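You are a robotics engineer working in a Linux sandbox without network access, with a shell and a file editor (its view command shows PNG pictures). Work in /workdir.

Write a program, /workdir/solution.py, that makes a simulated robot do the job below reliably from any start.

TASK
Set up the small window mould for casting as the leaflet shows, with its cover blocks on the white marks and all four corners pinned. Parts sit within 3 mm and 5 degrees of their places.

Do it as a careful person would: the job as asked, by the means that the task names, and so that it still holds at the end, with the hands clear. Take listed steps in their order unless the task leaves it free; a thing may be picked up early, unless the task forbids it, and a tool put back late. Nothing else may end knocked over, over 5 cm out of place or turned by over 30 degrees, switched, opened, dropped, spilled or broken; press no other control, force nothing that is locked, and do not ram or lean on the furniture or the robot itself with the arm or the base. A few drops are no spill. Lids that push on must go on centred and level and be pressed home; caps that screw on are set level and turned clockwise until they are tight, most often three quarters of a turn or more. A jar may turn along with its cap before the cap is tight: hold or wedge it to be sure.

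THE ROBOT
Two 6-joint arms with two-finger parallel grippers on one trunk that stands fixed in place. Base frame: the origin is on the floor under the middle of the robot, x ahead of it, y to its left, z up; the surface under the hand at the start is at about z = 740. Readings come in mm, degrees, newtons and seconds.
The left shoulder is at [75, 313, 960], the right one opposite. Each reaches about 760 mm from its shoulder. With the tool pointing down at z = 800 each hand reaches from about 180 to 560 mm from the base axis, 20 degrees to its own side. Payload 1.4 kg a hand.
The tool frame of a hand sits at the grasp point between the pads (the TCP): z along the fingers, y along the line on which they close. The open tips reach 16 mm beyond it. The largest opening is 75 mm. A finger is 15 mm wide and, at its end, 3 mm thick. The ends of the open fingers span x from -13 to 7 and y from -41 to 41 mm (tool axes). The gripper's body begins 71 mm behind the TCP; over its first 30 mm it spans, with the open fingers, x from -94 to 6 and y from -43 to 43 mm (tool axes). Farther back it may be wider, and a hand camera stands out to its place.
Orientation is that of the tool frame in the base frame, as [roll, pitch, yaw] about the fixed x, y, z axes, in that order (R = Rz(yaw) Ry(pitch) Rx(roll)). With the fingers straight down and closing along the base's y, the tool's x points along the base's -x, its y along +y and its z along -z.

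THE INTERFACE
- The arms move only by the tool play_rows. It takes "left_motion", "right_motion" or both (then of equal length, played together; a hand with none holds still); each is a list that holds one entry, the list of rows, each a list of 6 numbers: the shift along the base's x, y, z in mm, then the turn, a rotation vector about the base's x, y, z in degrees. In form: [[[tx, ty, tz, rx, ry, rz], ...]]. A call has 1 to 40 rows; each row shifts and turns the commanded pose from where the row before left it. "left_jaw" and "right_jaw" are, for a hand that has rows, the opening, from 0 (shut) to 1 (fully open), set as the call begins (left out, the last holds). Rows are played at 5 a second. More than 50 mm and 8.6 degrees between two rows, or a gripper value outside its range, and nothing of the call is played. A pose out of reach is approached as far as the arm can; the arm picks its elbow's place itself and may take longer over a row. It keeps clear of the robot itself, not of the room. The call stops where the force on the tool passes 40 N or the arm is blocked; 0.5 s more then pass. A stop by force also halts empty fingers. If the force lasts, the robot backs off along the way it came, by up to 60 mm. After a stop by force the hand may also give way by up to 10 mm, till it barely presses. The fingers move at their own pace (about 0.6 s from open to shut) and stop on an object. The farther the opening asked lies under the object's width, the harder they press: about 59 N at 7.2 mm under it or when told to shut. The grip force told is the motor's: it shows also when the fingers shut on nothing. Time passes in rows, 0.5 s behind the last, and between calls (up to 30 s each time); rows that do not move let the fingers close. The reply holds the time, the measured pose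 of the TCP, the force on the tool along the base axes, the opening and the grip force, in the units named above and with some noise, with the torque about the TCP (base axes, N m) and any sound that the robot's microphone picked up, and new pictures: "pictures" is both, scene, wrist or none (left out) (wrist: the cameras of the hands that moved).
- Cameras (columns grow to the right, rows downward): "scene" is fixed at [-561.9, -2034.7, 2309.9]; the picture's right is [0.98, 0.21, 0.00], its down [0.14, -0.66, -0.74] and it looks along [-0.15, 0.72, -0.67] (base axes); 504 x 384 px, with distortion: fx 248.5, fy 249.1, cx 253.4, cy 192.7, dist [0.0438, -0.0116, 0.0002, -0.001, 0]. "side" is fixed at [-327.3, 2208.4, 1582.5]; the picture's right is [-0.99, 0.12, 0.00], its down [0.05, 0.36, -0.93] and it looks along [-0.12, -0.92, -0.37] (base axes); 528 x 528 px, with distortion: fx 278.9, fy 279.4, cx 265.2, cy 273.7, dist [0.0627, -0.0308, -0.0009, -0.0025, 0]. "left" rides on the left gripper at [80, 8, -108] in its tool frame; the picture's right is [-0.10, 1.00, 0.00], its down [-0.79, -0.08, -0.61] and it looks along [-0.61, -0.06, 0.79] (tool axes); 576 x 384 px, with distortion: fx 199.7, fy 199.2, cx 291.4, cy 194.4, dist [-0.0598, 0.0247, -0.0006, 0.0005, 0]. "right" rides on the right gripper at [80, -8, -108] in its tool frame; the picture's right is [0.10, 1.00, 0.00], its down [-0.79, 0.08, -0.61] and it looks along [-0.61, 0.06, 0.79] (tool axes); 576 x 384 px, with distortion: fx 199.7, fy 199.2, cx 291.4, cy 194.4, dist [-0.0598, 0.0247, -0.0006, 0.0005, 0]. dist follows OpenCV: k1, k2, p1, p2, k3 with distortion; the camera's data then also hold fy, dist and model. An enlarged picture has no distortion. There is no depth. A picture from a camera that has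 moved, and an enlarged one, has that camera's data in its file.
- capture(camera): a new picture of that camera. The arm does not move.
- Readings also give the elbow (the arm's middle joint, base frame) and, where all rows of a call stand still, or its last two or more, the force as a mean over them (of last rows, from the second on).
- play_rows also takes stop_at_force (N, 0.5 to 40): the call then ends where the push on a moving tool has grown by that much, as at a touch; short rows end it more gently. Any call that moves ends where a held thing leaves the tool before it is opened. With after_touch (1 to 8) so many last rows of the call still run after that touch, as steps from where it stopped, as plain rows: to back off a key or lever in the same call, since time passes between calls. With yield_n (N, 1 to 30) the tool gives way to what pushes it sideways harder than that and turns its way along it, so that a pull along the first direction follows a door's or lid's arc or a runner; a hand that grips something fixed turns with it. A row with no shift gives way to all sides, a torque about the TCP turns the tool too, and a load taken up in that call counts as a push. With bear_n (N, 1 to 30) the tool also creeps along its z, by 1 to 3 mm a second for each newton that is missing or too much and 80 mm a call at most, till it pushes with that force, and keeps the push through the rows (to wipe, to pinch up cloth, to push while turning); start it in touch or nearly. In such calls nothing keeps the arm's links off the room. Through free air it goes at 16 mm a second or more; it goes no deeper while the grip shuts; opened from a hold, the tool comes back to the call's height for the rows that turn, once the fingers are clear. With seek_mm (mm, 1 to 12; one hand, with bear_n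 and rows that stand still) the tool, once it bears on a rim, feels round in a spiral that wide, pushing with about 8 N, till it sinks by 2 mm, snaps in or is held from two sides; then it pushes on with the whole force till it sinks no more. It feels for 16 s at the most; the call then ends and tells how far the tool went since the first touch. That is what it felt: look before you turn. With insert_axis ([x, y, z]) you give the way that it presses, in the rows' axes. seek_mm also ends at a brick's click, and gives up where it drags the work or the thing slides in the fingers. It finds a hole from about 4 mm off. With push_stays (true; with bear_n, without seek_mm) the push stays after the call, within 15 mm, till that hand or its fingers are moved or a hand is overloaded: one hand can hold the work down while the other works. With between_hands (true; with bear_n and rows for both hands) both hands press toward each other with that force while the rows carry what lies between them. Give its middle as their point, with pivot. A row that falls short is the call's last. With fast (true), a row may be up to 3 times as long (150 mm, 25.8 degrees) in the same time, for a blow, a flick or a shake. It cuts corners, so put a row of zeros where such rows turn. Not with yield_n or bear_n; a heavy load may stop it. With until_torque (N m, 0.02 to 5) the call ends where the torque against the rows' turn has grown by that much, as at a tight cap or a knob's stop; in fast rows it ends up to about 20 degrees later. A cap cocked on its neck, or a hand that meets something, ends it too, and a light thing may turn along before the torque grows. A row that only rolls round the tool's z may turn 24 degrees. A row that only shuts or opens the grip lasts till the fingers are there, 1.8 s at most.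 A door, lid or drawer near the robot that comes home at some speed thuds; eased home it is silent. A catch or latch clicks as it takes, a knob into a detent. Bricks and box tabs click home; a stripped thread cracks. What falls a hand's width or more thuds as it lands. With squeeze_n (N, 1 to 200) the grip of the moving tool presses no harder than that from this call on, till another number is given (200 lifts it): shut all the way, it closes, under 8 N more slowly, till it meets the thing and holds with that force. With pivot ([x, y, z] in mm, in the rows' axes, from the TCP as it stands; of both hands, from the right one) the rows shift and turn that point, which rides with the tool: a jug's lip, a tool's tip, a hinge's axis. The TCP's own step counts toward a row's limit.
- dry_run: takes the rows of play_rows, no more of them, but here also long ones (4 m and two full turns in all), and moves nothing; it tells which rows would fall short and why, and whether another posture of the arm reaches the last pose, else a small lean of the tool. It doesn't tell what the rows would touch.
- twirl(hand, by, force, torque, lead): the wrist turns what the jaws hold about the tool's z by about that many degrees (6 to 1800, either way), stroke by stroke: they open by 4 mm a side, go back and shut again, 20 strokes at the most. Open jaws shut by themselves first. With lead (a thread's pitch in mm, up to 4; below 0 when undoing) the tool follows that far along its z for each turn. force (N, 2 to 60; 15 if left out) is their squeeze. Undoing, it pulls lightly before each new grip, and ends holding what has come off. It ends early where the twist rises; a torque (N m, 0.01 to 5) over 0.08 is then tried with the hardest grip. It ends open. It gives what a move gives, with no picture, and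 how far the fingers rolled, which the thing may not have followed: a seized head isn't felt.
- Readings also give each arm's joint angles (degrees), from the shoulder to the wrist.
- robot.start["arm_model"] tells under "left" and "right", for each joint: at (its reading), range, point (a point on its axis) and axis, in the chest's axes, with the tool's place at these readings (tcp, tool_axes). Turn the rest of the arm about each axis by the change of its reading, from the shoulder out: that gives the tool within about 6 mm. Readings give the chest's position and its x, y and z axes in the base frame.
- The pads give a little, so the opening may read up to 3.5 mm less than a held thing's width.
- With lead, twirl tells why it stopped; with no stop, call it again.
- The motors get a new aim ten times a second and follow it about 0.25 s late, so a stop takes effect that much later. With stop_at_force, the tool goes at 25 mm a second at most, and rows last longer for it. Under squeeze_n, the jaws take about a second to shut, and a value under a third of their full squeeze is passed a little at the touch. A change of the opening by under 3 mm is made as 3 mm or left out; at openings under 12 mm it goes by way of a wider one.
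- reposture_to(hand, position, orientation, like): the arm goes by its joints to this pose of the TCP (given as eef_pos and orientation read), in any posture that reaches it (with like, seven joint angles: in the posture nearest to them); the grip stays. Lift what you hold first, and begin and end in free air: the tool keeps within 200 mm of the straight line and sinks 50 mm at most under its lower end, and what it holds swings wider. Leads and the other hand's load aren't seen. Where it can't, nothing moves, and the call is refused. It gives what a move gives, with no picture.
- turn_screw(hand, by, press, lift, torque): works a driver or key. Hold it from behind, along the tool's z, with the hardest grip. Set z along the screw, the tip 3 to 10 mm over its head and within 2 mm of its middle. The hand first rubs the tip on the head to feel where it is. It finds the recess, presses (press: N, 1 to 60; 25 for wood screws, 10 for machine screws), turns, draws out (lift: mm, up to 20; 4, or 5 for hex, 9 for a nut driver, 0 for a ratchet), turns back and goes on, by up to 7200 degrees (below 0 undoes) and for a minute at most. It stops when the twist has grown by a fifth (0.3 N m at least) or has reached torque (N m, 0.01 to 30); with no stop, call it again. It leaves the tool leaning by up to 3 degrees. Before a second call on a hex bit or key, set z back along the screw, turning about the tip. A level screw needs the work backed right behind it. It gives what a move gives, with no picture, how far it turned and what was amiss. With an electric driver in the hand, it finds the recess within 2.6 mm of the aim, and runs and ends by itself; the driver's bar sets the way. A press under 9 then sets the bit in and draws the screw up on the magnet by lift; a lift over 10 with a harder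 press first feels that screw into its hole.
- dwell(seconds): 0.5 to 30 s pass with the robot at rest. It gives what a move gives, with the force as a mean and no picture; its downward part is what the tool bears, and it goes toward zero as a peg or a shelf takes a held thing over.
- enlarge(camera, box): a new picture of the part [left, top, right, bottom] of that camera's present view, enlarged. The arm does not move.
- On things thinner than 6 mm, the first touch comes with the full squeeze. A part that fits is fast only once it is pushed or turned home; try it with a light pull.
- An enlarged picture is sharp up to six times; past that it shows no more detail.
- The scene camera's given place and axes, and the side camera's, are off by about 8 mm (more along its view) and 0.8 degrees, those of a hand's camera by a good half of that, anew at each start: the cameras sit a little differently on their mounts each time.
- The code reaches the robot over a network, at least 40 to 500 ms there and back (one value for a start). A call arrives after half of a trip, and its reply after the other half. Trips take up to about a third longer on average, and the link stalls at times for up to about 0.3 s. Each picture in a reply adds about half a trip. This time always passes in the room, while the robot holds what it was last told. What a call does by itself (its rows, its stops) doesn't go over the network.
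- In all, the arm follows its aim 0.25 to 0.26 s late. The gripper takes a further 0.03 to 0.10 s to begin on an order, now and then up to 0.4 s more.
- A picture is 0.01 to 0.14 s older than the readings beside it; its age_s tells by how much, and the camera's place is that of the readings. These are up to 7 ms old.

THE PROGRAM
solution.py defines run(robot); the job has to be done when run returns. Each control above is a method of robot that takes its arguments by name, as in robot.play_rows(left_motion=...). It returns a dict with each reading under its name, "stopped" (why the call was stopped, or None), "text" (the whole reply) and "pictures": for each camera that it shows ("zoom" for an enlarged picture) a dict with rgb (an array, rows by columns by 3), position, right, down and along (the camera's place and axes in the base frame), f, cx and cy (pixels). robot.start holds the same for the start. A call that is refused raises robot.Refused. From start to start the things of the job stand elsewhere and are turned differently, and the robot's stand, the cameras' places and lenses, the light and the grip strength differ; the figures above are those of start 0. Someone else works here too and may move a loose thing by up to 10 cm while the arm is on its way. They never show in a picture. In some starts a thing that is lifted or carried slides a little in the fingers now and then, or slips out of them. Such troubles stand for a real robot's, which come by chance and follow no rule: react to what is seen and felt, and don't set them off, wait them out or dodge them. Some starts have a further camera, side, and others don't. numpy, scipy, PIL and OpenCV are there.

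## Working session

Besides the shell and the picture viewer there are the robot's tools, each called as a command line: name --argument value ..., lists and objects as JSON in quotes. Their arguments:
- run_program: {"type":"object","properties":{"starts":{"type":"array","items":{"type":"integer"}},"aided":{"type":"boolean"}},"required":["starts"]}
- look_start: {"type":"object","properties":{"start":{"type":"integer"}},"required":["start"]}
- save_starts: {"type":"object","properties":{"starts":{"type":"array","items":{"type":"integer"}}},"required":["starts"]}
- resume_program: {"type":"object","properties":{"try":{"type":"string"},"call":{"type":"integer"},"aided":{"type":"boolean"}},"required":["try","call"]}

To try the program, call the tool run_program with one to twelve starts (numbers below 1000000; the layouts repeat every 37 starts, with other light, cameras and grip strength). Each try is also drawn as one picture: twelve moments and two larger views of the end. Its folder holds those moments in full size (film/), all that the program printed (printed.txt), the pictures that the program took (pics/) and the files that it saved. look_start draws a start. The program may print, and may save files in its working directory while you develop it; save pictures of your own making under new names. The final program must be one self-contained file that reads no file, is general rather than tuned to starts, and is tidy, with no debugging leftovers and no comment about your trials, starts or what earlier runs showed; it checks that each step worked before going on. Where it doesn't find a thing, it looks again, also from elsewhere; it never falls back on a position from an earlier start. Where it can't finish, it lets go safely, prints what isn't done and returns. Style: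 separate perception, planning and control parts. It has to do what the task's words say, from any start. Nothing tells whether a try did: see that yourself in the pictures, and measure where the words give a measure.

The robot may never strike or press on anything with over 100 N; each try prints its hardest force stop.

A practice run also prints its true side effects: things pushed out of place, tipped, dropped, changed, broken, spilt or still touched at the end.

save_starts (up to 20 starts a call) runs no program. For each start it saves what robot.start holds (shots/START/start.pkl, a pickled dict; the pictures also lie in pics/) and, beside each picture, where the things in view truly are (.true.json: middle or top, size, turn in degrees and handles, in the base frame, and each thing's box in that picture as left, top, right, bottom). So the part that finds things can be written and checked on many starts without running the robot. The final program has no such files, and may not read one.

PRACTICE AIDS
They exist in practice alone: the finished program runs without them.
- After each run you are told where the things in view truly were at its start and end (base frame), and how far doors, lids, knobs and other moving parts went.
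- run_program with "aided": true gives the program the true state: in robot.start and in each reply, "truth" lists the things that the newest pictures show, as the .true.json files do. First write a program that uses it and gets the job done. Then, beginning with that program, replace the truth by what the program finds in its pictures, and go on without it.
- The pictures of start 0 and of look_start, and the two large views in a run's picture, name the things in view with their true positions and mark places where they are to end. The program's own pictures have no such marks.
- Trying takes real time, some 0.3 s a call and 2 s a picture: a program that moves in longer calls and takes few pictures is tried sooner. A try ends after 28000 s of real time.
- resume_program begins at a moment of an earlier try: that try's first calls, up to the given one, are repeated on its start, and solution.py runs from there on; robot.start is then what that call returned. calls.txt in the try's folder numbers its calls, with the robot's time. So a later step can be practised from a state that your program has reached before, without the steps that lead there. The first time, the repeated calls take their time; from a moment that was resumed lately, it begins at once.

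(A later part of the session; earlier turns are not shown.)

View /workdir/pics/mont.png

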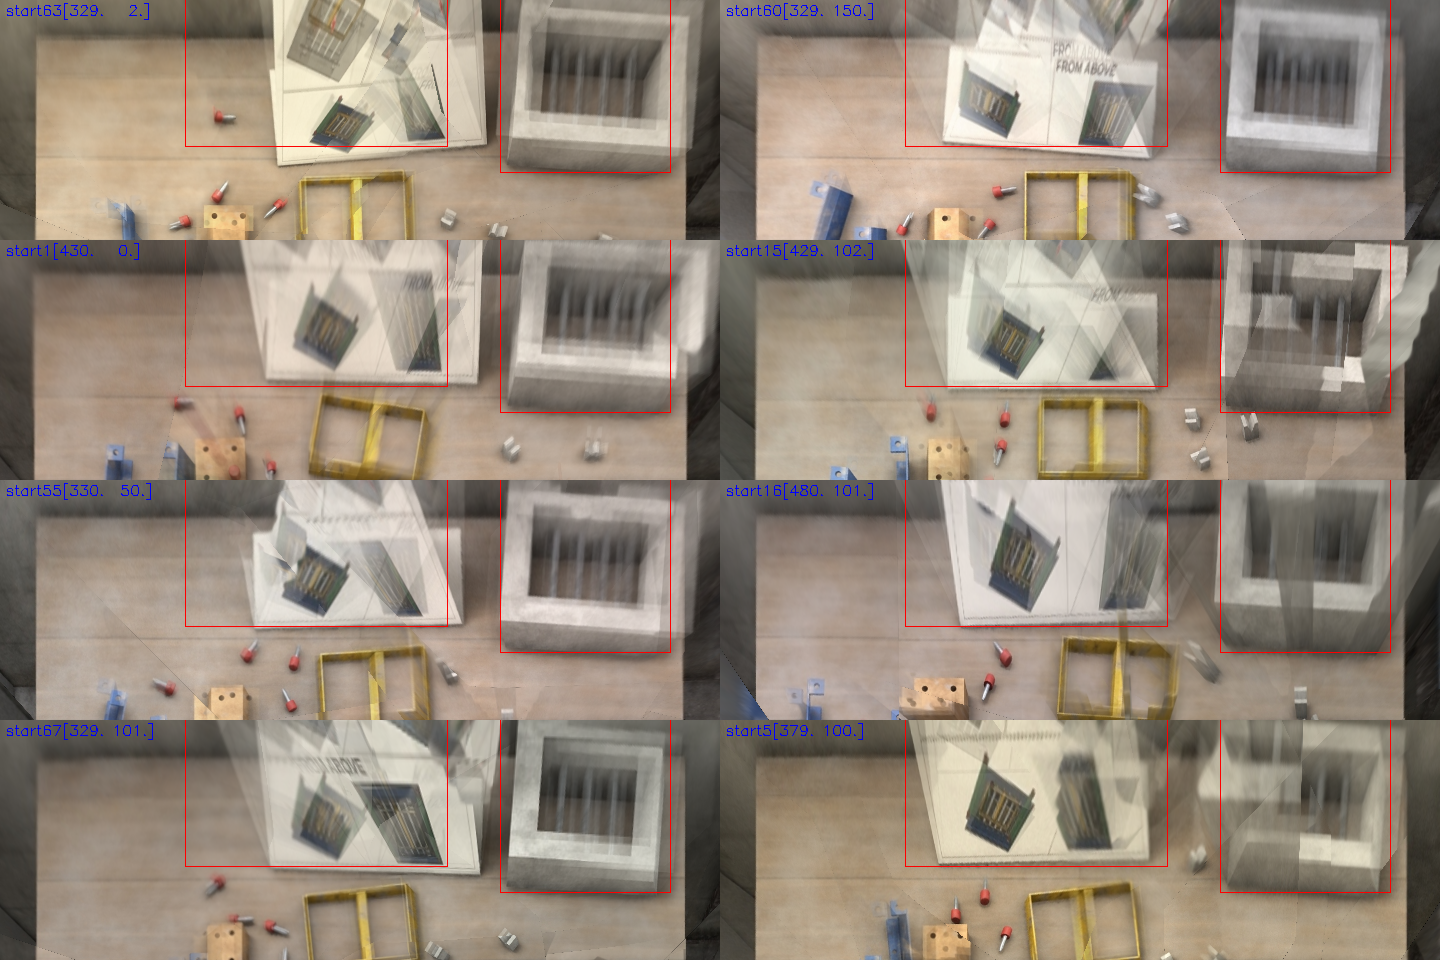

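```bash
cd /workdir && ls src && wc -l src/*.py && cat src/c_parts.py && cat dev/ed.py dev/mk.py
```

```text
a_geometry.py
b_shape.py
c_parts.py
d_arm.py
e_edges.py
f_shots.py
g_chart.py
h_room.py
i_plan.py
j_control.py
k_scout.py
l_job.py
   108 src/a_geometry.py
   115 src/b_shape.py
   163 src/c_parts.py
   218 src/d_arm.py
   190 src/e_edges.py
   289 src/f_shots.py
   242 src/g_chart.py
   155 src/h_room.py
   442 src/i_plan.py
   180 src/j_control.py
   270 src/k_scout.py
   450 src/l_job.py
  2822 total

def mirrored(solids, axes='xy'):
    flips = itertools.product(*[(1, -1) if axis in axes else (1,) for axis in 'xyz'])
    return [solid * flip for flip in flips for solid in solids]


def turns(axis, count):
    return [frame(rot(axis, 360 * i / count)) for i in range(count)]


Grasp = collections.namedtuple('Grasp', 'tool width rough cost')
Grasp.__doc__ = """The tool's pose in a thing's frame and the thing's width there. A rough grasp may turn the thing in the jaws."""
JAW_PLAY = 9.0
LEVEL = np.eye(3)


def pinches(point, across, down, width, depths, cost=0.0, leans=range(-54, 55, 6), rough=False):
    """Grasps that close along `across` on a point, which lies `depth` from the TCP towards the fingertips.

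    A shallower hold costs more.
    """
    upright = np.c_[np.cross(across, down), across, down]
    return [Grasp(frame(upright @ rot('y', lean), point) @ shift(0.5, 0, -depth), width, rough, cost + depth / 10)
            for lean, depth in itertools.product(leans, depths)]


class Kind:
    """What is known beforehand about one kind of thing.

    rests are its poses on a level surface at z = 0, the usual one first; after a fall it may be in one of `lies`.
    stored is its pose in its holder. painted is the part of its shape that has its colour and on which it rests.
    handles are grasps far from its centre, by which it can be dragged or used as a rake.
    goals are its places in the mould; from `entry` above them it first meets the mould, and `press` N seat it.
    colour is (hue, hue's half width, least and most saturation) against the bench's wood, see Shot.tint.
    """

    def __init__(self, name, shape, hull=None, kg=0.0, centre=(0, 0, 0), symmetries=(IDENTITY,), rests=(LEVEL,), falls=(),
                 stored=(), grasps=(), handles=(), goals=(), entry=0.0, press=0.0, squeeze=200, colour=None, painted=None):
        self.name, self.shape, self.kg, self.centre, self.colour = name, shape, kg, np.array(centre, float), colour
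        self.boxes = np.array([(solid.min(0), solid.max(0)) for solid in hull or shape.solids])
        self.symmetries, self.stored, self.painted = np.array(symmetries), list(stored), painted or shape
        self.lies = [frame(R, (0, 0, -(self.painted.corners @ R[2]).min())) for R in (*rests, *falls)]
        self.rests = self.lies[:len(rests)]
        self.middle = (self.painted.corners.min(0) + self.painted.corners.max(0)) / 2
        self.grasps, self.goals, self.entry, self.press, self.squeeze = list(grasps), list(goals), entry, press, squeeze
        self.handles = list(handles)
        self.radius = norm(shape.corners - self.centre, axis=1).max()
        self.small = self.radius < 50
        self.axes = np.eye(3) if len(symmetries) < 24 else np.eye(3)[[np.ptp(shape.corners, axis=0).argmax()]]
        self.outline = shape.points[np.unique((shape.points / max(self.radius / 12, 4)).round(), axis=0, return_index=True)[1]]


class Thing:
    """A thing in the room; `goal` is the place in the mould that it is in, `bound_for` one that it is on its way to."""

    def __init__(self, kind, pose):
        self.kind, self.pose, self.goal, self.bound_for = kind, pose, None, None

    @property
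    def centre(self):
        return carry(self.pose, self.kind.centre)

    @property
    def features(self):
        """Groups of points that tell best where the thing is: all of a small one, else its two ends."""
        points = self.kind.outline
        ends = [points] if self.kind.small else [points[side * points[:, 0] > points[:, 0].max() - 32] for side in (1, -1)]
        return [carry(self.pose, group) for group in ends]

    def misfit(self, pose):
        """By how many mm and degrees the thing is off a pose."""
        kind = self.kind
        cosines = ((kind.axes @ (pose @ kind.symmetries)[:, :3, :3].transpose(0, 2, 1)) * (kind.axes @ self.pose[:3, :3].T)).sum(2)
        off = carry(inv(pose), self.centre) - kind.centre
        return norm(off * (1, 0.5 if kind.shape.endless else 1, 0.6)), np.degrees(np.arccos(np.clip(cosines.min(1).max(), -1, 1)))


def mould_kind():
    """The pallet with its core. Its frame, on the plate's top with x away from the robot, is the world frame."""
    plate, ends = box(-149.8, 149.8, -184.8, 184.8, -4.6, 0), mirrored([box(-72.5, 72.5, 107.1, 110, 0, 31.9)], 'y')
    notches = (-66, -22, 22, 66)
    lefts = [[(-110, 19.3), (-110, 31.9)]] + [[(y + 6.5, 19.3), (y + 6.5, 28.9), (y + 8.5, 31.9)] for y in notches]
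    rights = [[(y - 6.5, 19.3), (y - 6.5, 28.9), (y - 8.5, 31.9)] for y in notches] + [[(110, 19.3), (110, 31.9)]]
    sides = [box(69.5, 72.5, -110, 110, 0, 19.3)] + [prism(a + b, 69.5, 72.5) for a, b in zip(lefts, rights)]
    post = np.vstack([box(59, 69, 96.5, 106.5, 0, 36), box(59, 65, 96.5, 102.5, 44, 44)[::2]])
    studs = mirrored([post, lathe(127.5, 110, [(0, 3.5), (11, 3.5), (16, 1.4)])])
    marks = [(x, y, 0.1) + np.array([(1, 1, 0), (1, -1, 0), (-1, -1, 0), (-1, 1, 0)]) * (16.1, 13.1, 0) for x, y in MARKS]
    return Kind('mould', Shape([plate] + ends + mirrored(sides, 'x') + studs, marks, spacing=1.5),
                hull=[plate] + ends + mirrored([box(69.5, 72.5, -110, 110, 0, 31.9)], 'x') + studs)


def round_bar(length, radius):
    return Shape([lathe(0, 0, [(-length / 2, radius), (length / 2, radius)])[:, [2, 0, 1]]], swell=0.3, endless=True)


X, Y, Z = np.eye(3)
TABLE, PLATE = -5.0, np.array([150, 185])
MARKS = np.array([(92.5, 100), (92.5, -100), (-92.5, -100), (-92.5, 100)])
MOULD = mould_kind()
TOPPLED = [rot('x', roll) for roll in (90, -90, 30, 60, -45)]

BLOCK = Kind(
    'cover block', Shape(mirrored([prism([(14, 0), (0, 0), (13, 17), (7, 17), (0, 8.9)], -10, 10)], 'y')),
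    hull=[box(-10, 10, -14, 14, 0, 17)], kg=0.02, centre=(0, 0, 8), symmetries=turns('z', 2),
    rests=[LEVEL, rot('y', 90), rot('x', -93.4), rot('x', 180)],
    grasps=[grasp for z in (8, 11) for y, across, width in ((0, X, 20), (8, X, 20), (-8, X, 20), (0, Y, 27))
            for grasp in pinches((0, y, z), across, -Z, width, (11.5, 13.5), abs(y) / 10)]
    + [grasp for y in (12, -12) for grasp in pinches((0, y, 12.5), X, -Z, 20, (13.5,), 1.6)]
    + [grasp for across, width in ((X, 20), (Y, 27))
       for grasp in pinches((0, 0, 8.5), across, Z, width, (12.5,), 0.5, range(-120, 121, 6))],
    goals=[flat(x, y, 0, 90) for x, y in MARKS], squeeze=20, colour=(139, 28, 0.035, 0.2))
ROD = Kind(
    'ribbed rod', round_bar(270, 2.8), kg=0.06, symmetries=[a @ b for a in turns('z', 2) for b in turns('x', 24)],
    stored=[shift(z=19)], grasps=pinches((0, 0, 0), Y, -Z, 6, (9, 12, 14)),
    handles=[grasp for x in (45, 100) for grasp in pinches((x, 0, 0), Y, -Z, 6, (9,), x / 200, range(-48, 49, 8))],
    goals=[flat(x, 0, 13.5, 90) for x in (92.5, -92.5)], entry=6.5, colour=(-25, 16, 0.08, 0.5))
BAR = Kind(
    'grille bar', round_bar(200, 6), kg=0.178, symmetries=ROD.symmetries,
    stored=[shift(z=22)], grasps=pinches((0, 0, 0), Y, -Z, 12, (8, 12, 14)),
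    goals=[flat(0, y, 25.4) for y in (66, 22, -22, -66)], entry=12.5, colour=(130, 22, 0.055, 0.3))
FRAME = Kind(
    'core frame', Shape(mirrored([box(-110, 110, 69.5, 72.5, 0, 18)], 'y') + mirrored([box(107, 110, -72.5, 72.5, 0, 18)], 'x')
                        + [box(-7.5, 7.5, -72.5, 72.5, 2.5, 18)]),
    kg=0.43, centre=(0, 0, 10.5), symmetries=turns('z', 2),
    grasps=[grasp for y in (0, 22, -22, 44, -44) for grasp in pinches((0, y, 14.5), X, -Z, 15, (5, 9, 12), abs(y) / 20)]
    + [grasp for x in (-22, 22) for grasp in pinches((x, 71, 11), Y, -Z, 3, (7,), 3, rough=True)],
    handles=[grasp for sign in (1, -1) for place, across in [((108.5, y, 11), X) for y in (-60, -52, -26, 0, 26, 52, 60)]
             + [((x, 71, 11), Y) for x in (-85, -35, 35, 85)] for grasp in pinches(place, sign * across, -Z, 3, (8,))],
    goals=[flat(0, 0, 31.9, 90)], entry=12.5, press=2, colour=(-86, 15, 0.11, 9))
BY_THE_FOOT = [grasp for across in (Z, -Z) for grasp in pinches((0, 16, 1.5), across, -Y, 3, (7, 11), 1, rough=True)]
LONG_WALL = Kind(
    'long wall', Shape([box(-176, 176, 0, 3, 0, 50), box(-176, 176, 0, 25, 0, 3)] + mirrored([box(151.3, 176, 0, 27, 47, 50)], 'x'),
                       bores=[(1, 110, 15, 0, 3, 4.4), (1, -110, 15, 0, 3, 4.4), (2, 164, 15, 47, 50, 4.7), (3, -164, 15, 47, 50, 4.7)]),
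    kg=0.6, centre=(0, 5.7, 19), falls=TOPPLED,
    grasps=[grasp for across in (Y, -Y) for grasp in pinches((0, 1.5, 41), across, -Z, 3, (2, 8, 12))] + BY_THE_FOOT,
    goals=[flat(112.5, 0, 0, -90), flat(-112.5, 0, 0, 90)], entry=16, press=2, colour=(125, 15, 0.16, 9))
SHORT_WALL = Kind(
    'short wall', Shape([box(-139.5, 139.5, 0, 26, 50, 53), box(-112, 112, 0, 3, 0, 50), box(-111, 111, 0, 26, 0, 3)],
                        bores=[(0, 127.5, 14, 50, 53, 4.6), (0, -127.5, 14, 50, 53, 4.6)]),
    kg=0.5, centre=(0, 7.8, 28), falls=TOPPLED,
    grasps=[grasp for across in (Y, -Y) for grasp in pinches((0, 13, 51.5), across, -Z, 26, (2, 6, 10))] + BY_THE_FOOT,
    goals=[flat(0, 150, 0, 0), flat(0, -150, 0, 180)], entry=50, press=2, colour=(-161, 18, 0.08, 9))
PIN_HEAD = lathe(0, 0, [(29.5, 8.85), (45.7, 8.85)])
PIN_LEANS = np.outer((1, -1), (8, 24, 36, 40, 44, 48, 52, 56, 62, 70, 80, 90, 100, 110, 118, 124, 130, 135, 140)).ravel()
PIN = Kind(
    'corner pin', Shape([PIN_HEAD, lathe(0, 0, [(0, 1.45), (8, 4), (29.5, 4)])], swell=0.3),
    kg=0.03, centre=(0, 0, 33), symmetries=turns('z', 24),
    rests=[rot('y', 90), rot('y', 180)], falls=[LEVEL], stored=[shift(z=4.5)],
    grasps=[grasp for depth, cost in ((10.5, 0), (12.5, 0.6), (14.5, 3)) for grasp in pinches((0, 0, 39.5), Y, -Z, 18, (depth,), cost, PIN_LEANS)]
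    + [grasp for across in (Z, -Z) for grasp in pinches((0, 0, 22.85), across, X, 46, (11,), 3, rough=True)],
    goals=[flat(x, y, 23.5) for x in (127.5, -127.5) for y in (164, -164)], entry=29.5, press=7, squeeze=40,
    colour=(0, 11, 0.16, 9), painted=Shape([PIN_HEAD]))
STEPS = (BLOCK, ROD, BAR, FRAME, LONG_WALL, SHORT_WALL, PIN)

RACK = Kind('bar rest', Shape(mirrored([box(62, 78, -110, 110, 0, 16)], 'x')),
            hull=mirrored([box(62, 78, -110, 110, 0, 23)], 'x') + [box(-62, 62, -84, 84, 0, 6)],
            centre=(0, 0, 8), symmetries=turns('z', 2), colour=(-56, 15, 0.06, 0.45))
PIN_BLOCK = Kind('pin block', Shape([box(-42, 42, -42, 42, 0, 34)]), centre=(0, 0, 17), symmetries=turns('z', 4),
                 colour=(-60, 18, 0.06, 0.5))
TRUNK = Kind('trunk', Shape([box(-160, 160, -435, 435, 797, 858)], spacing=3),
             hull=[box(-160, 160, -435, 435, 797, 858), box(-70, 20, -50, 50, 858, 1500)]
             + mirrored([box(22, 98, 262, 338, 858, 915), box(10, 110, 250, 350, 915, 1000)], 'y'))
BENCH_BACK = Kind('back of the bench', Shape([box(388, 700, -175, 350, TABLE, 270), box(335, 700, -620, -280, TABLE, 46)], spacing=50))
def path(f): return f if f.startswith('dev/') else 'src/'+f+('' if f.endswith('.py') else '.py')
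def sub(f,a,b):
    f=path(f); s=open(f).read(); assert s.count(a)==1,(f,a[:80],s.count(a)); open(f,'w').write(s.replace(a,b))
def cut(f,a,b,new):
    f=path(f); s=open(f).read(); i=s.index(a); j=s.index(b,i) if b else len(s); open(f,'w').write(s[:i]+new+s[j:])
# builds solution.py = src (+ dev add-ons given as arguments)
import sys,glob
src=''.join(open(f).read() for f in sorted(glob.glob('src/*.py')))
for f in sys.argv[1:]: src+='\n'+open(f).read()
compile(src,'solution.py','exec'); open('solution.py','w').write(src); print('built',src.count('\n'),'lines')
```

```bash
cd /workdir && cat src/g_chart.py src/h_room.py
```

```text
# ============================================================================ perception: finding things on the bench

BENCH = np.array([(x, y, TABLE) for x in range(-200, 401, 30) for y in range(-630, 631, 30)], float)
OFF_MOULD = (np.abs(BENCH[:, 0]) > 160) | (np.abs(BENCH[:, 1]) > 195)
MOULD_FEATURES = np.array([(x, y, 0.0) for x in (-110, 0, 110) for y in (-130, 0, 130)])


def view_worth(cameras, points, screens):
    """How well each camera shows each point: 1 if near, from above and clear of the hand.

    screens are (shape, pose, margin) of what else may be in the way.
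    """
    rays = points - cameras[:, None, :3, 3]
    local, distance = rays @ cameras[:, :3, :3], norm(rays, axis=2)
    x, y = np.moveaxis(local[..., :2] / np.maximum(local[..., 2:], 1), 2, 0)
    shown = (np.abs(x) < 1.35) & (y > -0.92) & (y < np.minimum(-0.18 + 1.1 * np.abs(x), 0.33))
    for shape, pose, margin in screens:
        local = carry(inv(pose), points)
        for row, eye in zip(shown, carry(inv(pose), cameras[:, :3, 3])):
            row[row] = ~shape.hides(eye, local[row], margin)
    return shown * np.clip((560 - distance) / 200, 0, 1) * np.clip((-rays[..., 2] / distance - 0.45) / 0.3, 0, 1)


def wood_tones(shot, things):
    """The tones of the bench's top in this shot, where it is not overexposed; None if the shot shows little of it."""
    cells = BENCH[OFF_MOULD][shot.shows(BENCH[OFF_MOULD], things)]
    if len(cells) < 60:
        return None
    u, v = shot.views[0].project(carry(inv(shot.camera), cells)).round().astype(int).T
    peaks = shot.views[0].image[v, u].max(1)
    return np.median(shot.tones[v, u][peaks <= max(np.percentile(peaks, 25), 250)], axis=0)


def look_up(grid, low, cell, places):
    cells = np.clip((places - low) / cell, 0, np.array(grid.shape) - 1).astype(int)
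    return grid[cells[..., 0], cells[..., 1]]


class Chart:
    """Part of the bench from above, as several shots show it. Rows run along x, columns along y."""

    CELL, COARSE = 2.5, 8

    def __init__(self, shots, things, low=(-240, -660), high=(440, 660)):
        self.shots, self.things, self.trunk, self.low, self.layers = shots, list(things), things[0], np.array(low, float), {}
        self.size = np.ceil((np.array(high) - low) / self.CELL / self.COARSE).astype(int)

    def bareness(self):
        """A function that tells which (x, y) places show the bench's bare wood."""
        return functools.partial(look_up, self.layer(None, TABLE) > 0.3, self.low, self.CELL)

    def unobscured(self, eye, colour, z):
        """1 at the cells of this height that no known thing hides from the eye, nor backs with its own colour."""
        clear = np.ones(self.size * self.COARSE, np.float32)
        for thing in (thing for thing in self.things if thing.kind.colour):
            for solid in (carry(thing.pose, solid) for solid in thing.kind.painted.solids):
                if thing.kind.colour is not colour:
                    solid = np.c_[solid[:, :2], np.maximum(solid[:, 2], z)] if solid[:, 2].max() > z + 4 else solid[:0]
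                if len(solid) and solid[:, 2].max() < eye[2] - 40:
                    shadow = eye[:2] + (solid - eye)[:, :2] * (z - eye[2]) / (solid - eye)[:, 2:]
                    cv2.fillConvexPoly(clear, cv2.convexHull(((shadow - self.low) / self.CELL)[:, ::-1].astype(np.int32)), 0)
        return clear

    def layer(self, colour, z):
        """At each cell of this height, the share of the views in which it has the colour."""
        if (colour, z) not in self.layers:
            grid = self.low + (np.indices(self.size).reshape(2, -1).T + 0.5) * self.CELL * self.COARSE
            points, size = np.c_[grid, np.full(len(grid), z)], tuple(self.size[::-1] * self.COARSE)
            total, weights = 0.0, 0.002
            for shot in self.shots:
                rays, view = points - shot.camera[:3, 3], shot.views[0]
                local, distance = rays @ shot.camera[:3, :3], norm(rays, axis=1)
                weight = np.clip((650 - distance) / 300, 0, 1) ** 2 * np.clip(-3 * rays[:, 2] / distance - 1, 0, 1)
                weight *= local[:, 2] > 0.42 * distance
                back = inv(self.trunk.pose)
                weight *= ~self.trunk.kind.shape.hides(carry(back, shot.camera[:3, 3]), carry(back, points), 12)
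                if weight.any():
                    pixels = cv2.resize(view.project(local).reshape(*self.size, 2).astype(np.float32), size)
                    seen = cv2.remap(np.dstack([shot.tint(colour), shot.unmasked]), pixels, None, cv2.INTER_LINEAR)
                    weight = cv2.resize(weight.reshape(self.size).astype(np.float32), size) * seen[..., 1] ** 2
                    weight *= self.unobscured(shot.camera[:3, 3], colour, z)
                    total, weights = total + weight * seen[..., 0], weights + weight
            self.layers[colour, z] = (total / weights + np.zeros(size[::-1])).astype(np.float32)
        return self.layers[colour, z]

    def guesses(self, kind, rest, count):
        """The likeliest (score, pose) of a thing that rests so, from its colour inside its footprint and not around."""
        corners = carry(rest, kind.painted.corners)
        low, high = corners.min(0), corners.max(0)
        levels = [(low[2] + high[2]) / 2] if high[2] - low[2] < 21 else [low[2] + 1.5, high[2] - 1.5]
        pool = 1 if kind.small or len(levels) == 1 else 2
        middle, reach = (low + high) / 2 * (1, 1, 0), int((norm(high[:2] - low[:2]) / 2 + 15) / self.CELL / pool)
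        flat_grid = (np.indices((2 * reach + 1,) * 2).reshape(2, -1).T - reach) * self.CELL * pool + middle[:2]
        stencils = []
        for z in levels:
            distance = kind.painted.distance(carry(inv(rest), np.c_[flat_grid, np.full(len(flat_grid), z)]))
            inside, around = distance < 1.2 * pool - 0.4, (distance > 4) & (distance < 10)
            stencil = (inside / inside.sum() - 0.7 * around / around.sum()).reshape(2 * reach + 1, -1)
            layer = cv2.resize(self.layer(kind.colour, round(z, 1)), None, fx=1 / pool, fy=1 / pool, interpolation=cv2.INTER_AREA)
            stencils.append((layer, stencil.astype(np.float32)))
        period = 360 if len(kind.symmetries) == 1 else 180
        yaws = np.linspace(0, period, max(int(period * reach / 100), 1) if kind.painted is kind.shape else 1, endpoint=False)
        best, best_yaw = np.zeros_like(stencils[0][0]), np.zeros_like(stencils[0][0])
        for yaw in yaws:
            turn = cv2.getRotationMatrix2D((reach, reach), yaw, 1)
            score = np.mean([cv2.filter2D(layer, -1, cv2.warpAffine(stencil, turn, stencil.shape), borderType=cv2.BORDER_CONSTANT)
                             for layer, stencil in stencils], axis=0)
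            best_yaw[score > best], best = yaw, np.maximum(best, score)
        labels, number = ndimage.label((best == ndimage.maximum_filter(best, 7)) & (best > 0.15), np.ones((3, 3)))
        peaks = np.rint(ndimage.center_of_mass(best, labels, np.arange(number) + 1)).astype(int)
        peaks = sorted(peaks, key=lambda cell: -best[tuple(cell)])[:count]
        return [(best[tuple(cell)], flat(*self.low + (cell + 0.5) * self.CELL * pool, 0, best_yaw[tuple(cell)]) @ shift(*-middle) @ rest)
                for cell in peaks]


def distances_between(thing, other):
    """How far the points along each thing's edges are from the other thing; negative if inside."""
    if norm(thing.centre - other.centre) > thing.kind.radius + other.kind.radius + 30:
        return np.array([30.0])
    return np.concatenate([b.kind.shape.distance(carry(inv(b.pose) @ a.pose, a.kind.outline)) for a, b in ((thing, other), (other, thing))])


def is_possible(thing, things, strict=True):
    """Whether the thing can be where it seems to be, beside the things that are known."""
    x, y, _ = thing.centre
    if not (-215 < x < 430 and abs(y) < 655):
        return False
    if is_standing_pin(thing):
        holders = [(t.centre, 45) for t in things if t.kind is PIN_BLOCK] + [(goal[:3, 3], 7) for goal in PIN.goals]
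        if not any(norm((place - thing.centre)[:2]) < reach for place, reach in holders):
            return False
        things = [other for other in things if other.kind is PIN]
    for other in (other for other in things if other.kind is not TRUNK):
        apart = distances_between(thing, other)
        if other.kind is thing.kind and (norm(other.centre - thing.centre) < 9 or np.mean(apart < 2) > 0.35):
            return False
        if apart.min() < (-1.2 if strict and other.kind in (LONG_WALL, SHORT_WALL, ROD) else -3.5):
            return False
    return True


def ground_map(things):
    """A function that tells the height of the highest known surface at (x, y) places."""
    low, cell, heights = np.array([-260, -700]), 2.0, np.full((380, 700), TABLE, np.float32)
    solids = [carry(t.pose, solid) for t in things if t.kind not in (TRUNK, BENCH_BACK) for solid in t.kind.shape.solids]
    for solid in sorted(solids, key=lambda solid: solid[:, 2].max()):
        outline = cv2.convexHull(((solid[:, :2] - low) / cell)[:, ::-1].astype(np.int32))
        cv2.fillConvexPoly(heights, outline, float(solid[:, 2].max()))
    return functools.partial(look_up, heights, low, cell)


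def come_to_rest(thing, ground, leeway, slopes=(0,)):
    """Lays the thing on what is under it, at one of the slopes. Tells whether that was within `leeway` of its height."""
    points, centre = carry(thing.pose, thing.kind.painted.points[::3]), thing.centre
    heights, arms = ground(points[:, :2]), (points - centre)[:, :2]
    near = heights < points[:, 2].min() + leeway + np.max(slopes) * norm(arms, axis=1)
    tilts = np.array(list(itertools.product(slopes, slopes)))
    rises = (np.where(near, heights, TABLE) - points[:, 2] - tilts @ arms.T).max(1)
    best = np.argmin(rises + 10 * norm(tilts, axis=1))
    about_y, about_x = np.degrees(np.arctan(tilts[best])) * (-1, 1)
    thing.pose = nudged(thing.pose, centre, (0, 0, rises[best], about_x, about_y, 0))
    return abs(rises[best]) < leeway


def bed_down(thing, cov, ground):
    """Corrects the pose of a small thing, whose covariance is cov, if it seems to lie flat on what is under it."""
    kind, centre = thing.kind, thing.centre
    ups = (np.array(kind.lies)[:, None] @ kind.symmetries)[..., 2, :3].reshape(-1, 3) @ thing.pose[:3, :3].T
    tilt = np.degrees(np.cross(ups[np.argmax(ups[:, 2])], Z))
    level = Thing(kind, nudged(thing.pose, centre, np.r_[0, 0, 0, tilt]))
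    if norm(tilt) < 13 and come_to_rest(level, ground, 7):
        thing.pose = shift(*cov[:2, 2] / cov[2, 2] * (level.centre - centre)[2]) @ level.pose


def best_shots(shots, thing, things, count=3):
    points = carry(thing.pose, thing.kind.outline[::3])
    worth = [shot.shows(points, things, thing).mean() / max(norm(thing.centre - shot.camera[:3, 3]), 200) ** 2
             if shot.shows(points).any() else 0 for shot in shots]
    return [shots[i] for i in np.argsort(worth)[::-1][:count] if worth[i] > 0.25 * max(worth)]


def laid_out(chart, kind, things):
    """Guessed (score, thing) of a kind, lying tidily on the bench or in its holder."""
    ground, guesses = ground_map(things), []
    holder_known = any(t.kind is (PIN_BLOCK if kind is PIN else RACK) for t in things)
    for rest in kind.stored if kind.shape.endless else kind.rests[:1] + kind.stored:
        for score, pose in chart.guesses(kind, shift(z=TABLE) @ rest, 40):
            held_up = rest is kind.rests[0] or not holder_known or come_to_rest(Thing(kind, pose), ground, 6)
            if held_up and (np.abs(carry(pose, kind.centre)[:2]) > PLATE).any():
                guesses.append((score, Thing(kind, pose)))
    return guesses


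def strewn(chart, kind, things):
    """Guessed (score, thing) of a kind, lying anyhow and on anything."""
    ground, guesses = ground_map(things), []
    slopes = (0,) if kind.small else np.linspace(-0.3, 0.3, 31)
    for rest in kind.lies[:1] if kind.small else kind.lies:
        alike = []
        for level in TABLE + np.arange(0, 61 if kind.small or kind.shape.endless else 41, 10):
            for score, pose in chart.guesses(kind, shift(z=level) @ rest, 12):
                thing = Thing(kind, pose)
                if come_to_rest(thing, ground, 8, slopes):
                    alike.append((score, thing))
        for score, thing in sorted(alike, key=lambda guess: -guess[0]):
            if not any(np.less(thing.misfit(other.pose), (9, 180 if kind.small else 8)).all() for _, other in guesses):
                guesses.append((score, thing))
    return guesses


def loose_spread(thing):
    """The covariance of a pose that has been guessed for a thing lying anyhow."""
    return spread_of((2.5, 2.5, 2.5, 4, 4, 10) if thing.kind.small else (5, 5, 3, 6, 2, 1.5), rot('z', yaw_of(thing.pose)))


def find_things(chart, kind, things, count, fallen=False, phantoms=()):
    """Up to `count` further things of a kind: guessed from the chart, confirmed by their edges.

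    Guesses count less near phantoms, things that turned out not to be there.
    """
    guesses = [(score - 0.3 * sum(t.kind is kind and norm(t.centre - thing.centre) < 0.15 * kind.radius + 10 for t in phantoms), thing)
               for score, thing in (strewn if fallen else laid_out)(chart, kind, things) if score > 0.25]
    fixtures, found, sure = [t for t in things if t.kind in (MOULD, BENCH_BACK, PIN_BLOCK, kind)], [], []
    least = (0.9 if kind.small else 0.7) - 0.1 * fallen
    possible = ((score, thing) for score, thing in sorted(guesses, key=lambda guess: -guess[0])
                if any(is_possible(Thing(kind, pose), fixtures + sure, not fallen) for pose in rival_poses(thing)[::3]))
    for score, thing in itertools.islice(possible, count + 4 + 2 * fallen):
        shots = best_shots(chart.shots, thing, things)
        if shots and (not fallen or len(sure) < count - 2):
            cov = loose_spread(thing) if fallen else spread_of((2.5, 2.5, 0, 0, 0, 10) if kind.small else (5, 5, 0, 0, 0, 1))
            fit, _ = best_fit(shots, thing, things, cov, tumbled_poses(thing) if fallen else rival_poses(thing))
            if fit.count > 25 and fit.support > 0.35:
                found.append((fit.support + 0.5 * score, thing))
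                sure += [thing] * int(found[-1][0] > least + 0.35 and fit.support > 0.75 * fallen)
                thing.dev = (fit.support, score)
    accepted = []
    for merit, thing in sorted(found, key=lambda entry: -entry[0]):
        if merit > least and is_possible(thing, things + accepted, not fallen):
            accepted.append(thing)
    return accepted[:count]

# ============================================================================ planning: free space and routes

@functools.lru_cache(64)
def hand_balls(opening):
    """Spheres (x, y, z, radius) that fill the hand, in the tool's frame."""
    rows = ((13.5, 1.7, -5.5), (10.5, 2, -8), (6.5, 2.4, -10.5), (2, 2.8, -15), (-3, 3.2, -19), (-9, 4, -23), (-17, 5.3, -32),
            (-27, 8, -40), (-41, 11.5, -56), (-57, 14, -78))
    finger = [(x, r, z, r) for z, r, far in rows for x in np.linspace(far, 6.5 - r, 4 if z > 5 else 5)]
    finger += [(x, y, 15.5, 0) for x in (6, -6.5) for y in (0, 2.5)] + [(-84, y, -52, 10) for y in (5, 18)]
    finger = np.array(finger) + (0, opening / 2, 0, 0)
    body = [(x, y, -86, 19) for x in (-79, -56, -32, -9) for y in (-34, -11, 11, 34)]
    body += [(x, y, z, 9) for x in (-90, 2) for y in (-43, 43) for z in (-75, -97)]
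    body += [(-44, 0, -125, 36), (-44, 0, -166, 45), (60, 0, -126, 14), (25, 0, -126, 14)]
    body += [(89, y, -124, 17) for y in (-16, 0, 16)]
    return np.vstack([finger, finger * (1, -1, 1, 1), body])


def held_balls(kind, grip):
    return np.c_[carry(grip, kind.outline), np.zeros(len(kind.outline))]


def arm_boxes(model, q):
    """An arm's upper arm, forearm and hand as (pose, boxes)."""
    links = link_frames(q)
    return [(model.stand @ sided(model.side, links[1]), np.array([[(-55, -55, 0), (55, 55, 264)]])),
            (model.stand @ sided(model.side, links[2]), np.array([[(-115, -60, -60), (60, 60, 315)]])),
            (model.tool(q), np.array([[(-115, -75, -230), (127, 75, -58)], [(-95, -32, -58), (10, 32, -22)], [(-38, -16, -22), (10, 16, 18)]]))]


class Room:
    """Obstacles, as posed boxes over a level floor."""

    ROOMY = 34.0

    def __init__(self, posed_boxes, floor=TABLE):
        self.floor, self.boxes = floor, []
        for pose, boxes in posed_boxes:
            for low, high in boxes:
                corners = carry(pose, box(*np.c_[low, high].ravel()))
                self.boxes.append((inv(pose @ shift(*(low + high) / 2)), (high - low) / 2, corners.min(0), corners.max(0)))

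    def gaps(self, poses, balls, cap=ROOMY, floor=True):
        """For each pose, how far the spheres that ride on it stay from all obstacles, up to cap."""
        centres = (poses[:, :3, :3] @ balls[:, :3].T + poses[:, :3, 3:]).transpose(1, 0, 2).reshape(3, -1).astype(np.float32)
        radii = np.tile(balls[:, 3], len(poses)).astype(np.float32)
        gap = np.minimum(centres[2] - radii - (self.floor if floor else -np.inf), cap)
        lows, highs = centres - (radii + cap), centres + (radii + cap)
        least, most = lows.min(1), highs.max(1)
        for back, half, low, high in self.boxes:
            if (least < high).all() and (most > low).all():
                near = np.flatnonzero((lows[2] < high[2]) & (highs[0] > low[0]) & (lows[0] < high[0])
                                      & (highs[1] > low[1]) & (lows[1] < high[1]))
                outside = np.abs(carry(back, centres[:, near].T)) - half
                distance = norm(np.maximum(outside, 0), axis=1) + np.minimum(outside.max(1, initial=-99), 0)
                gap[near] = np.minimum(gap[near], distance - radii[near])
        return gap.reshape(len(poses), -1).min(1)


BODY = Room([(np.eye(4), TRUNK.boxes)])


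def body_gaps(side, qs, balls, cap=Room.ROOMY):
    """How far the hand is from where its controller, which goes by the readings, halts it before the trunk."""
    poses, gaps = forward(side, qs), np.full(len(qs), float(cap))
    near = poses[:, 0, 3] < 350
    if near.any():
        gaps[near] = BODY.gaps(poses[near], balls, cap + 8) - 8
    return gaps


def moved(poses, by):
    poses = np.array(poses)
    poses[..., :3, 3] += by
    return poses


def stride(poses, qs):
    """The size of the steps between neighbouring poses: mm, with turns counted in."""
    chord = norm(np.diff(poses[:, :3, :3], axis=0), axis=(1, 2)) / np.sqrt(8)
    return np.max([norm(np.diff(poses[:, :3, 3], axis=0), axis=1), 10 * np.degrees(np.arcsin(np.minimum(chord, 1))),
                   5 * np.abs(np.diff(qs, axis=0)).max(1)], axis=0)


def plan_route(hand, room, balls, goal, rng, least=4.0):
    """Joint readings from where the hand is to the goal readings, with the gap at each, or None.

    A lazily checked roadmap of poses around both ends and between them. Narrow stretches cost more,
    and so do, as the search goes on, the legs that are still unchecked.
    """
    ends = np.array([hand.q, goal])
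    A, B = hand.tools(ends)

    def gaps_at(qs):
        return np.minimum(room.gaps(hand.tools(qs), balls), body_gaps(hand.side, qs, balls))

    least = min(least, gaps_at(ends).min() - 0.7)
    for spread in (1.0, 2.5):
        vias = [moved(T, heading * length) for T in (A, B) for length in (35, 75, 130)
                for heading in (Z, X, -T[:3, 2], unit(X + Z), unit(X + Y + Z), unit(X - Y + Z))]
        vias += [moved(T, rng.normal(size=3) * (25, 25, 10)) for T in (A, B) for _ in range(int(8 * (spread - 1)))]
        for share in rng.uniform(size=int(16 * spread ** 2)):
            via = moved(stepped(A, step(A, B) * share), rng.normal(size=3) * (45, 45, 0) * spread)
            vias.append(moved(via, (0, 0, max(rng.uniform(90, 130 + 70 * spread) - via[2, 3], 0))))
        nodes = hand.joints(np.array(vias))
        nodes = nodes[hand.model.slack(nodes) > 2]
        nodes = np.vstack([ends, nodes[gaps_at(nodes) > least] if len(nodes) else nodes])
        places = hand.tools(nodes)[:, :3, 3]
        lengths = 15 + np.maximum(norm(places[:, None] - places, axis=2), 5 * np.abs(nodes[:, None] - nodes).max(2))
        costs, checked = np.full(lengths.shape, np.nan), {}
        for count in range(250):
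            guess = np.where(np.isnan(costs), lengths * (1 + count / 10 + (count / 50) ** 3), costs)
            total, before = dijkstra(np.where(np.isfinite(guess), guess, 0), indices=1, return_predecessors=True)
            if not np.isfinite(total[0]):
                break
            chain = [0]
            while chain[-1] != 1:
                chain.append(before[chain[-1]])
            legs = list(zip(chain, chain[1:]))
            fresh = [leg for leg in legs if leg not in checked]
            if not fresh:
                return tuple(np.concatenate([checked[leg][k] for leg in legs]) for k in (0, 1))
            i, j = fresh[-(count % 2)]
            qs = np.linspace(nodes[i], nodes[j], int(lengths[i, j] / 7) + 2)
            gaps = gaps_at(qs)
            checked[i, j], checked[j, i] = (qs, gaps), (qs[::-1], gaps[::-1])
            tight = np.mean(10 * (1 - gaps / Room.ROOMY) ** 2 + 70 * np.exp(-np.maximum(gaps, 0) / 5))
            costs[i, j] = costs[j, i] = lengths[i, j] * (1 + tight) if gaps.min() > least else np.inf
    return None


# ============================================================================ planning: where to look from

DOWN = np.diag([-1.0, 1.0, -1.0])


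def tool_turn(yaw, lean, roll=0.0):
    """Fingers down, leaning forward by `lean` and sideways by `roll`, heading `yaw`."""
    return rot('z', yaw) @ rot('y', -lean) @ rot('x', roll) @ DOWN


def viewpoints(hand, room, targets, distances, rng, count=600, least=20.0):
    """Random, reachable and free tool poses whose camera has one of the targets in front of the fingers."""
    shoulder, poses = hand.model.shoulder_place, []
    for target in targets[rng.integers(len(targets), size=count)]:
        heading = np.degrees(np.arctan2(*(target - shoulder)[1::-1]))
        R = tool_turn(heading + rng.uniform(-80, 80), rng.uniform(-35, 45), rng.normal() * 14)
        gaze = unit(np.array([rng.normal() * 0.25, rng.uniform(-0.6, -0.25), 1]))
        poses.append(frame(R, target - R @ carry(hand.model.seat, gaze * rng.uniform(*distances))))
    poses = np.array(poses)
    qs = hand.joints(poses)
    poses = poses[(slack(qs) > 7) & (qs[:, 2] > 42)]
    if len(poses):
        poses = poses[room.gaps(poses, hand_balls(40), cap=least + 1) > least]
    return poses[body_gaps(hand.side, hand.joints(poses), hand_balls(40), 9) > 8] if len(poses) else poses
```

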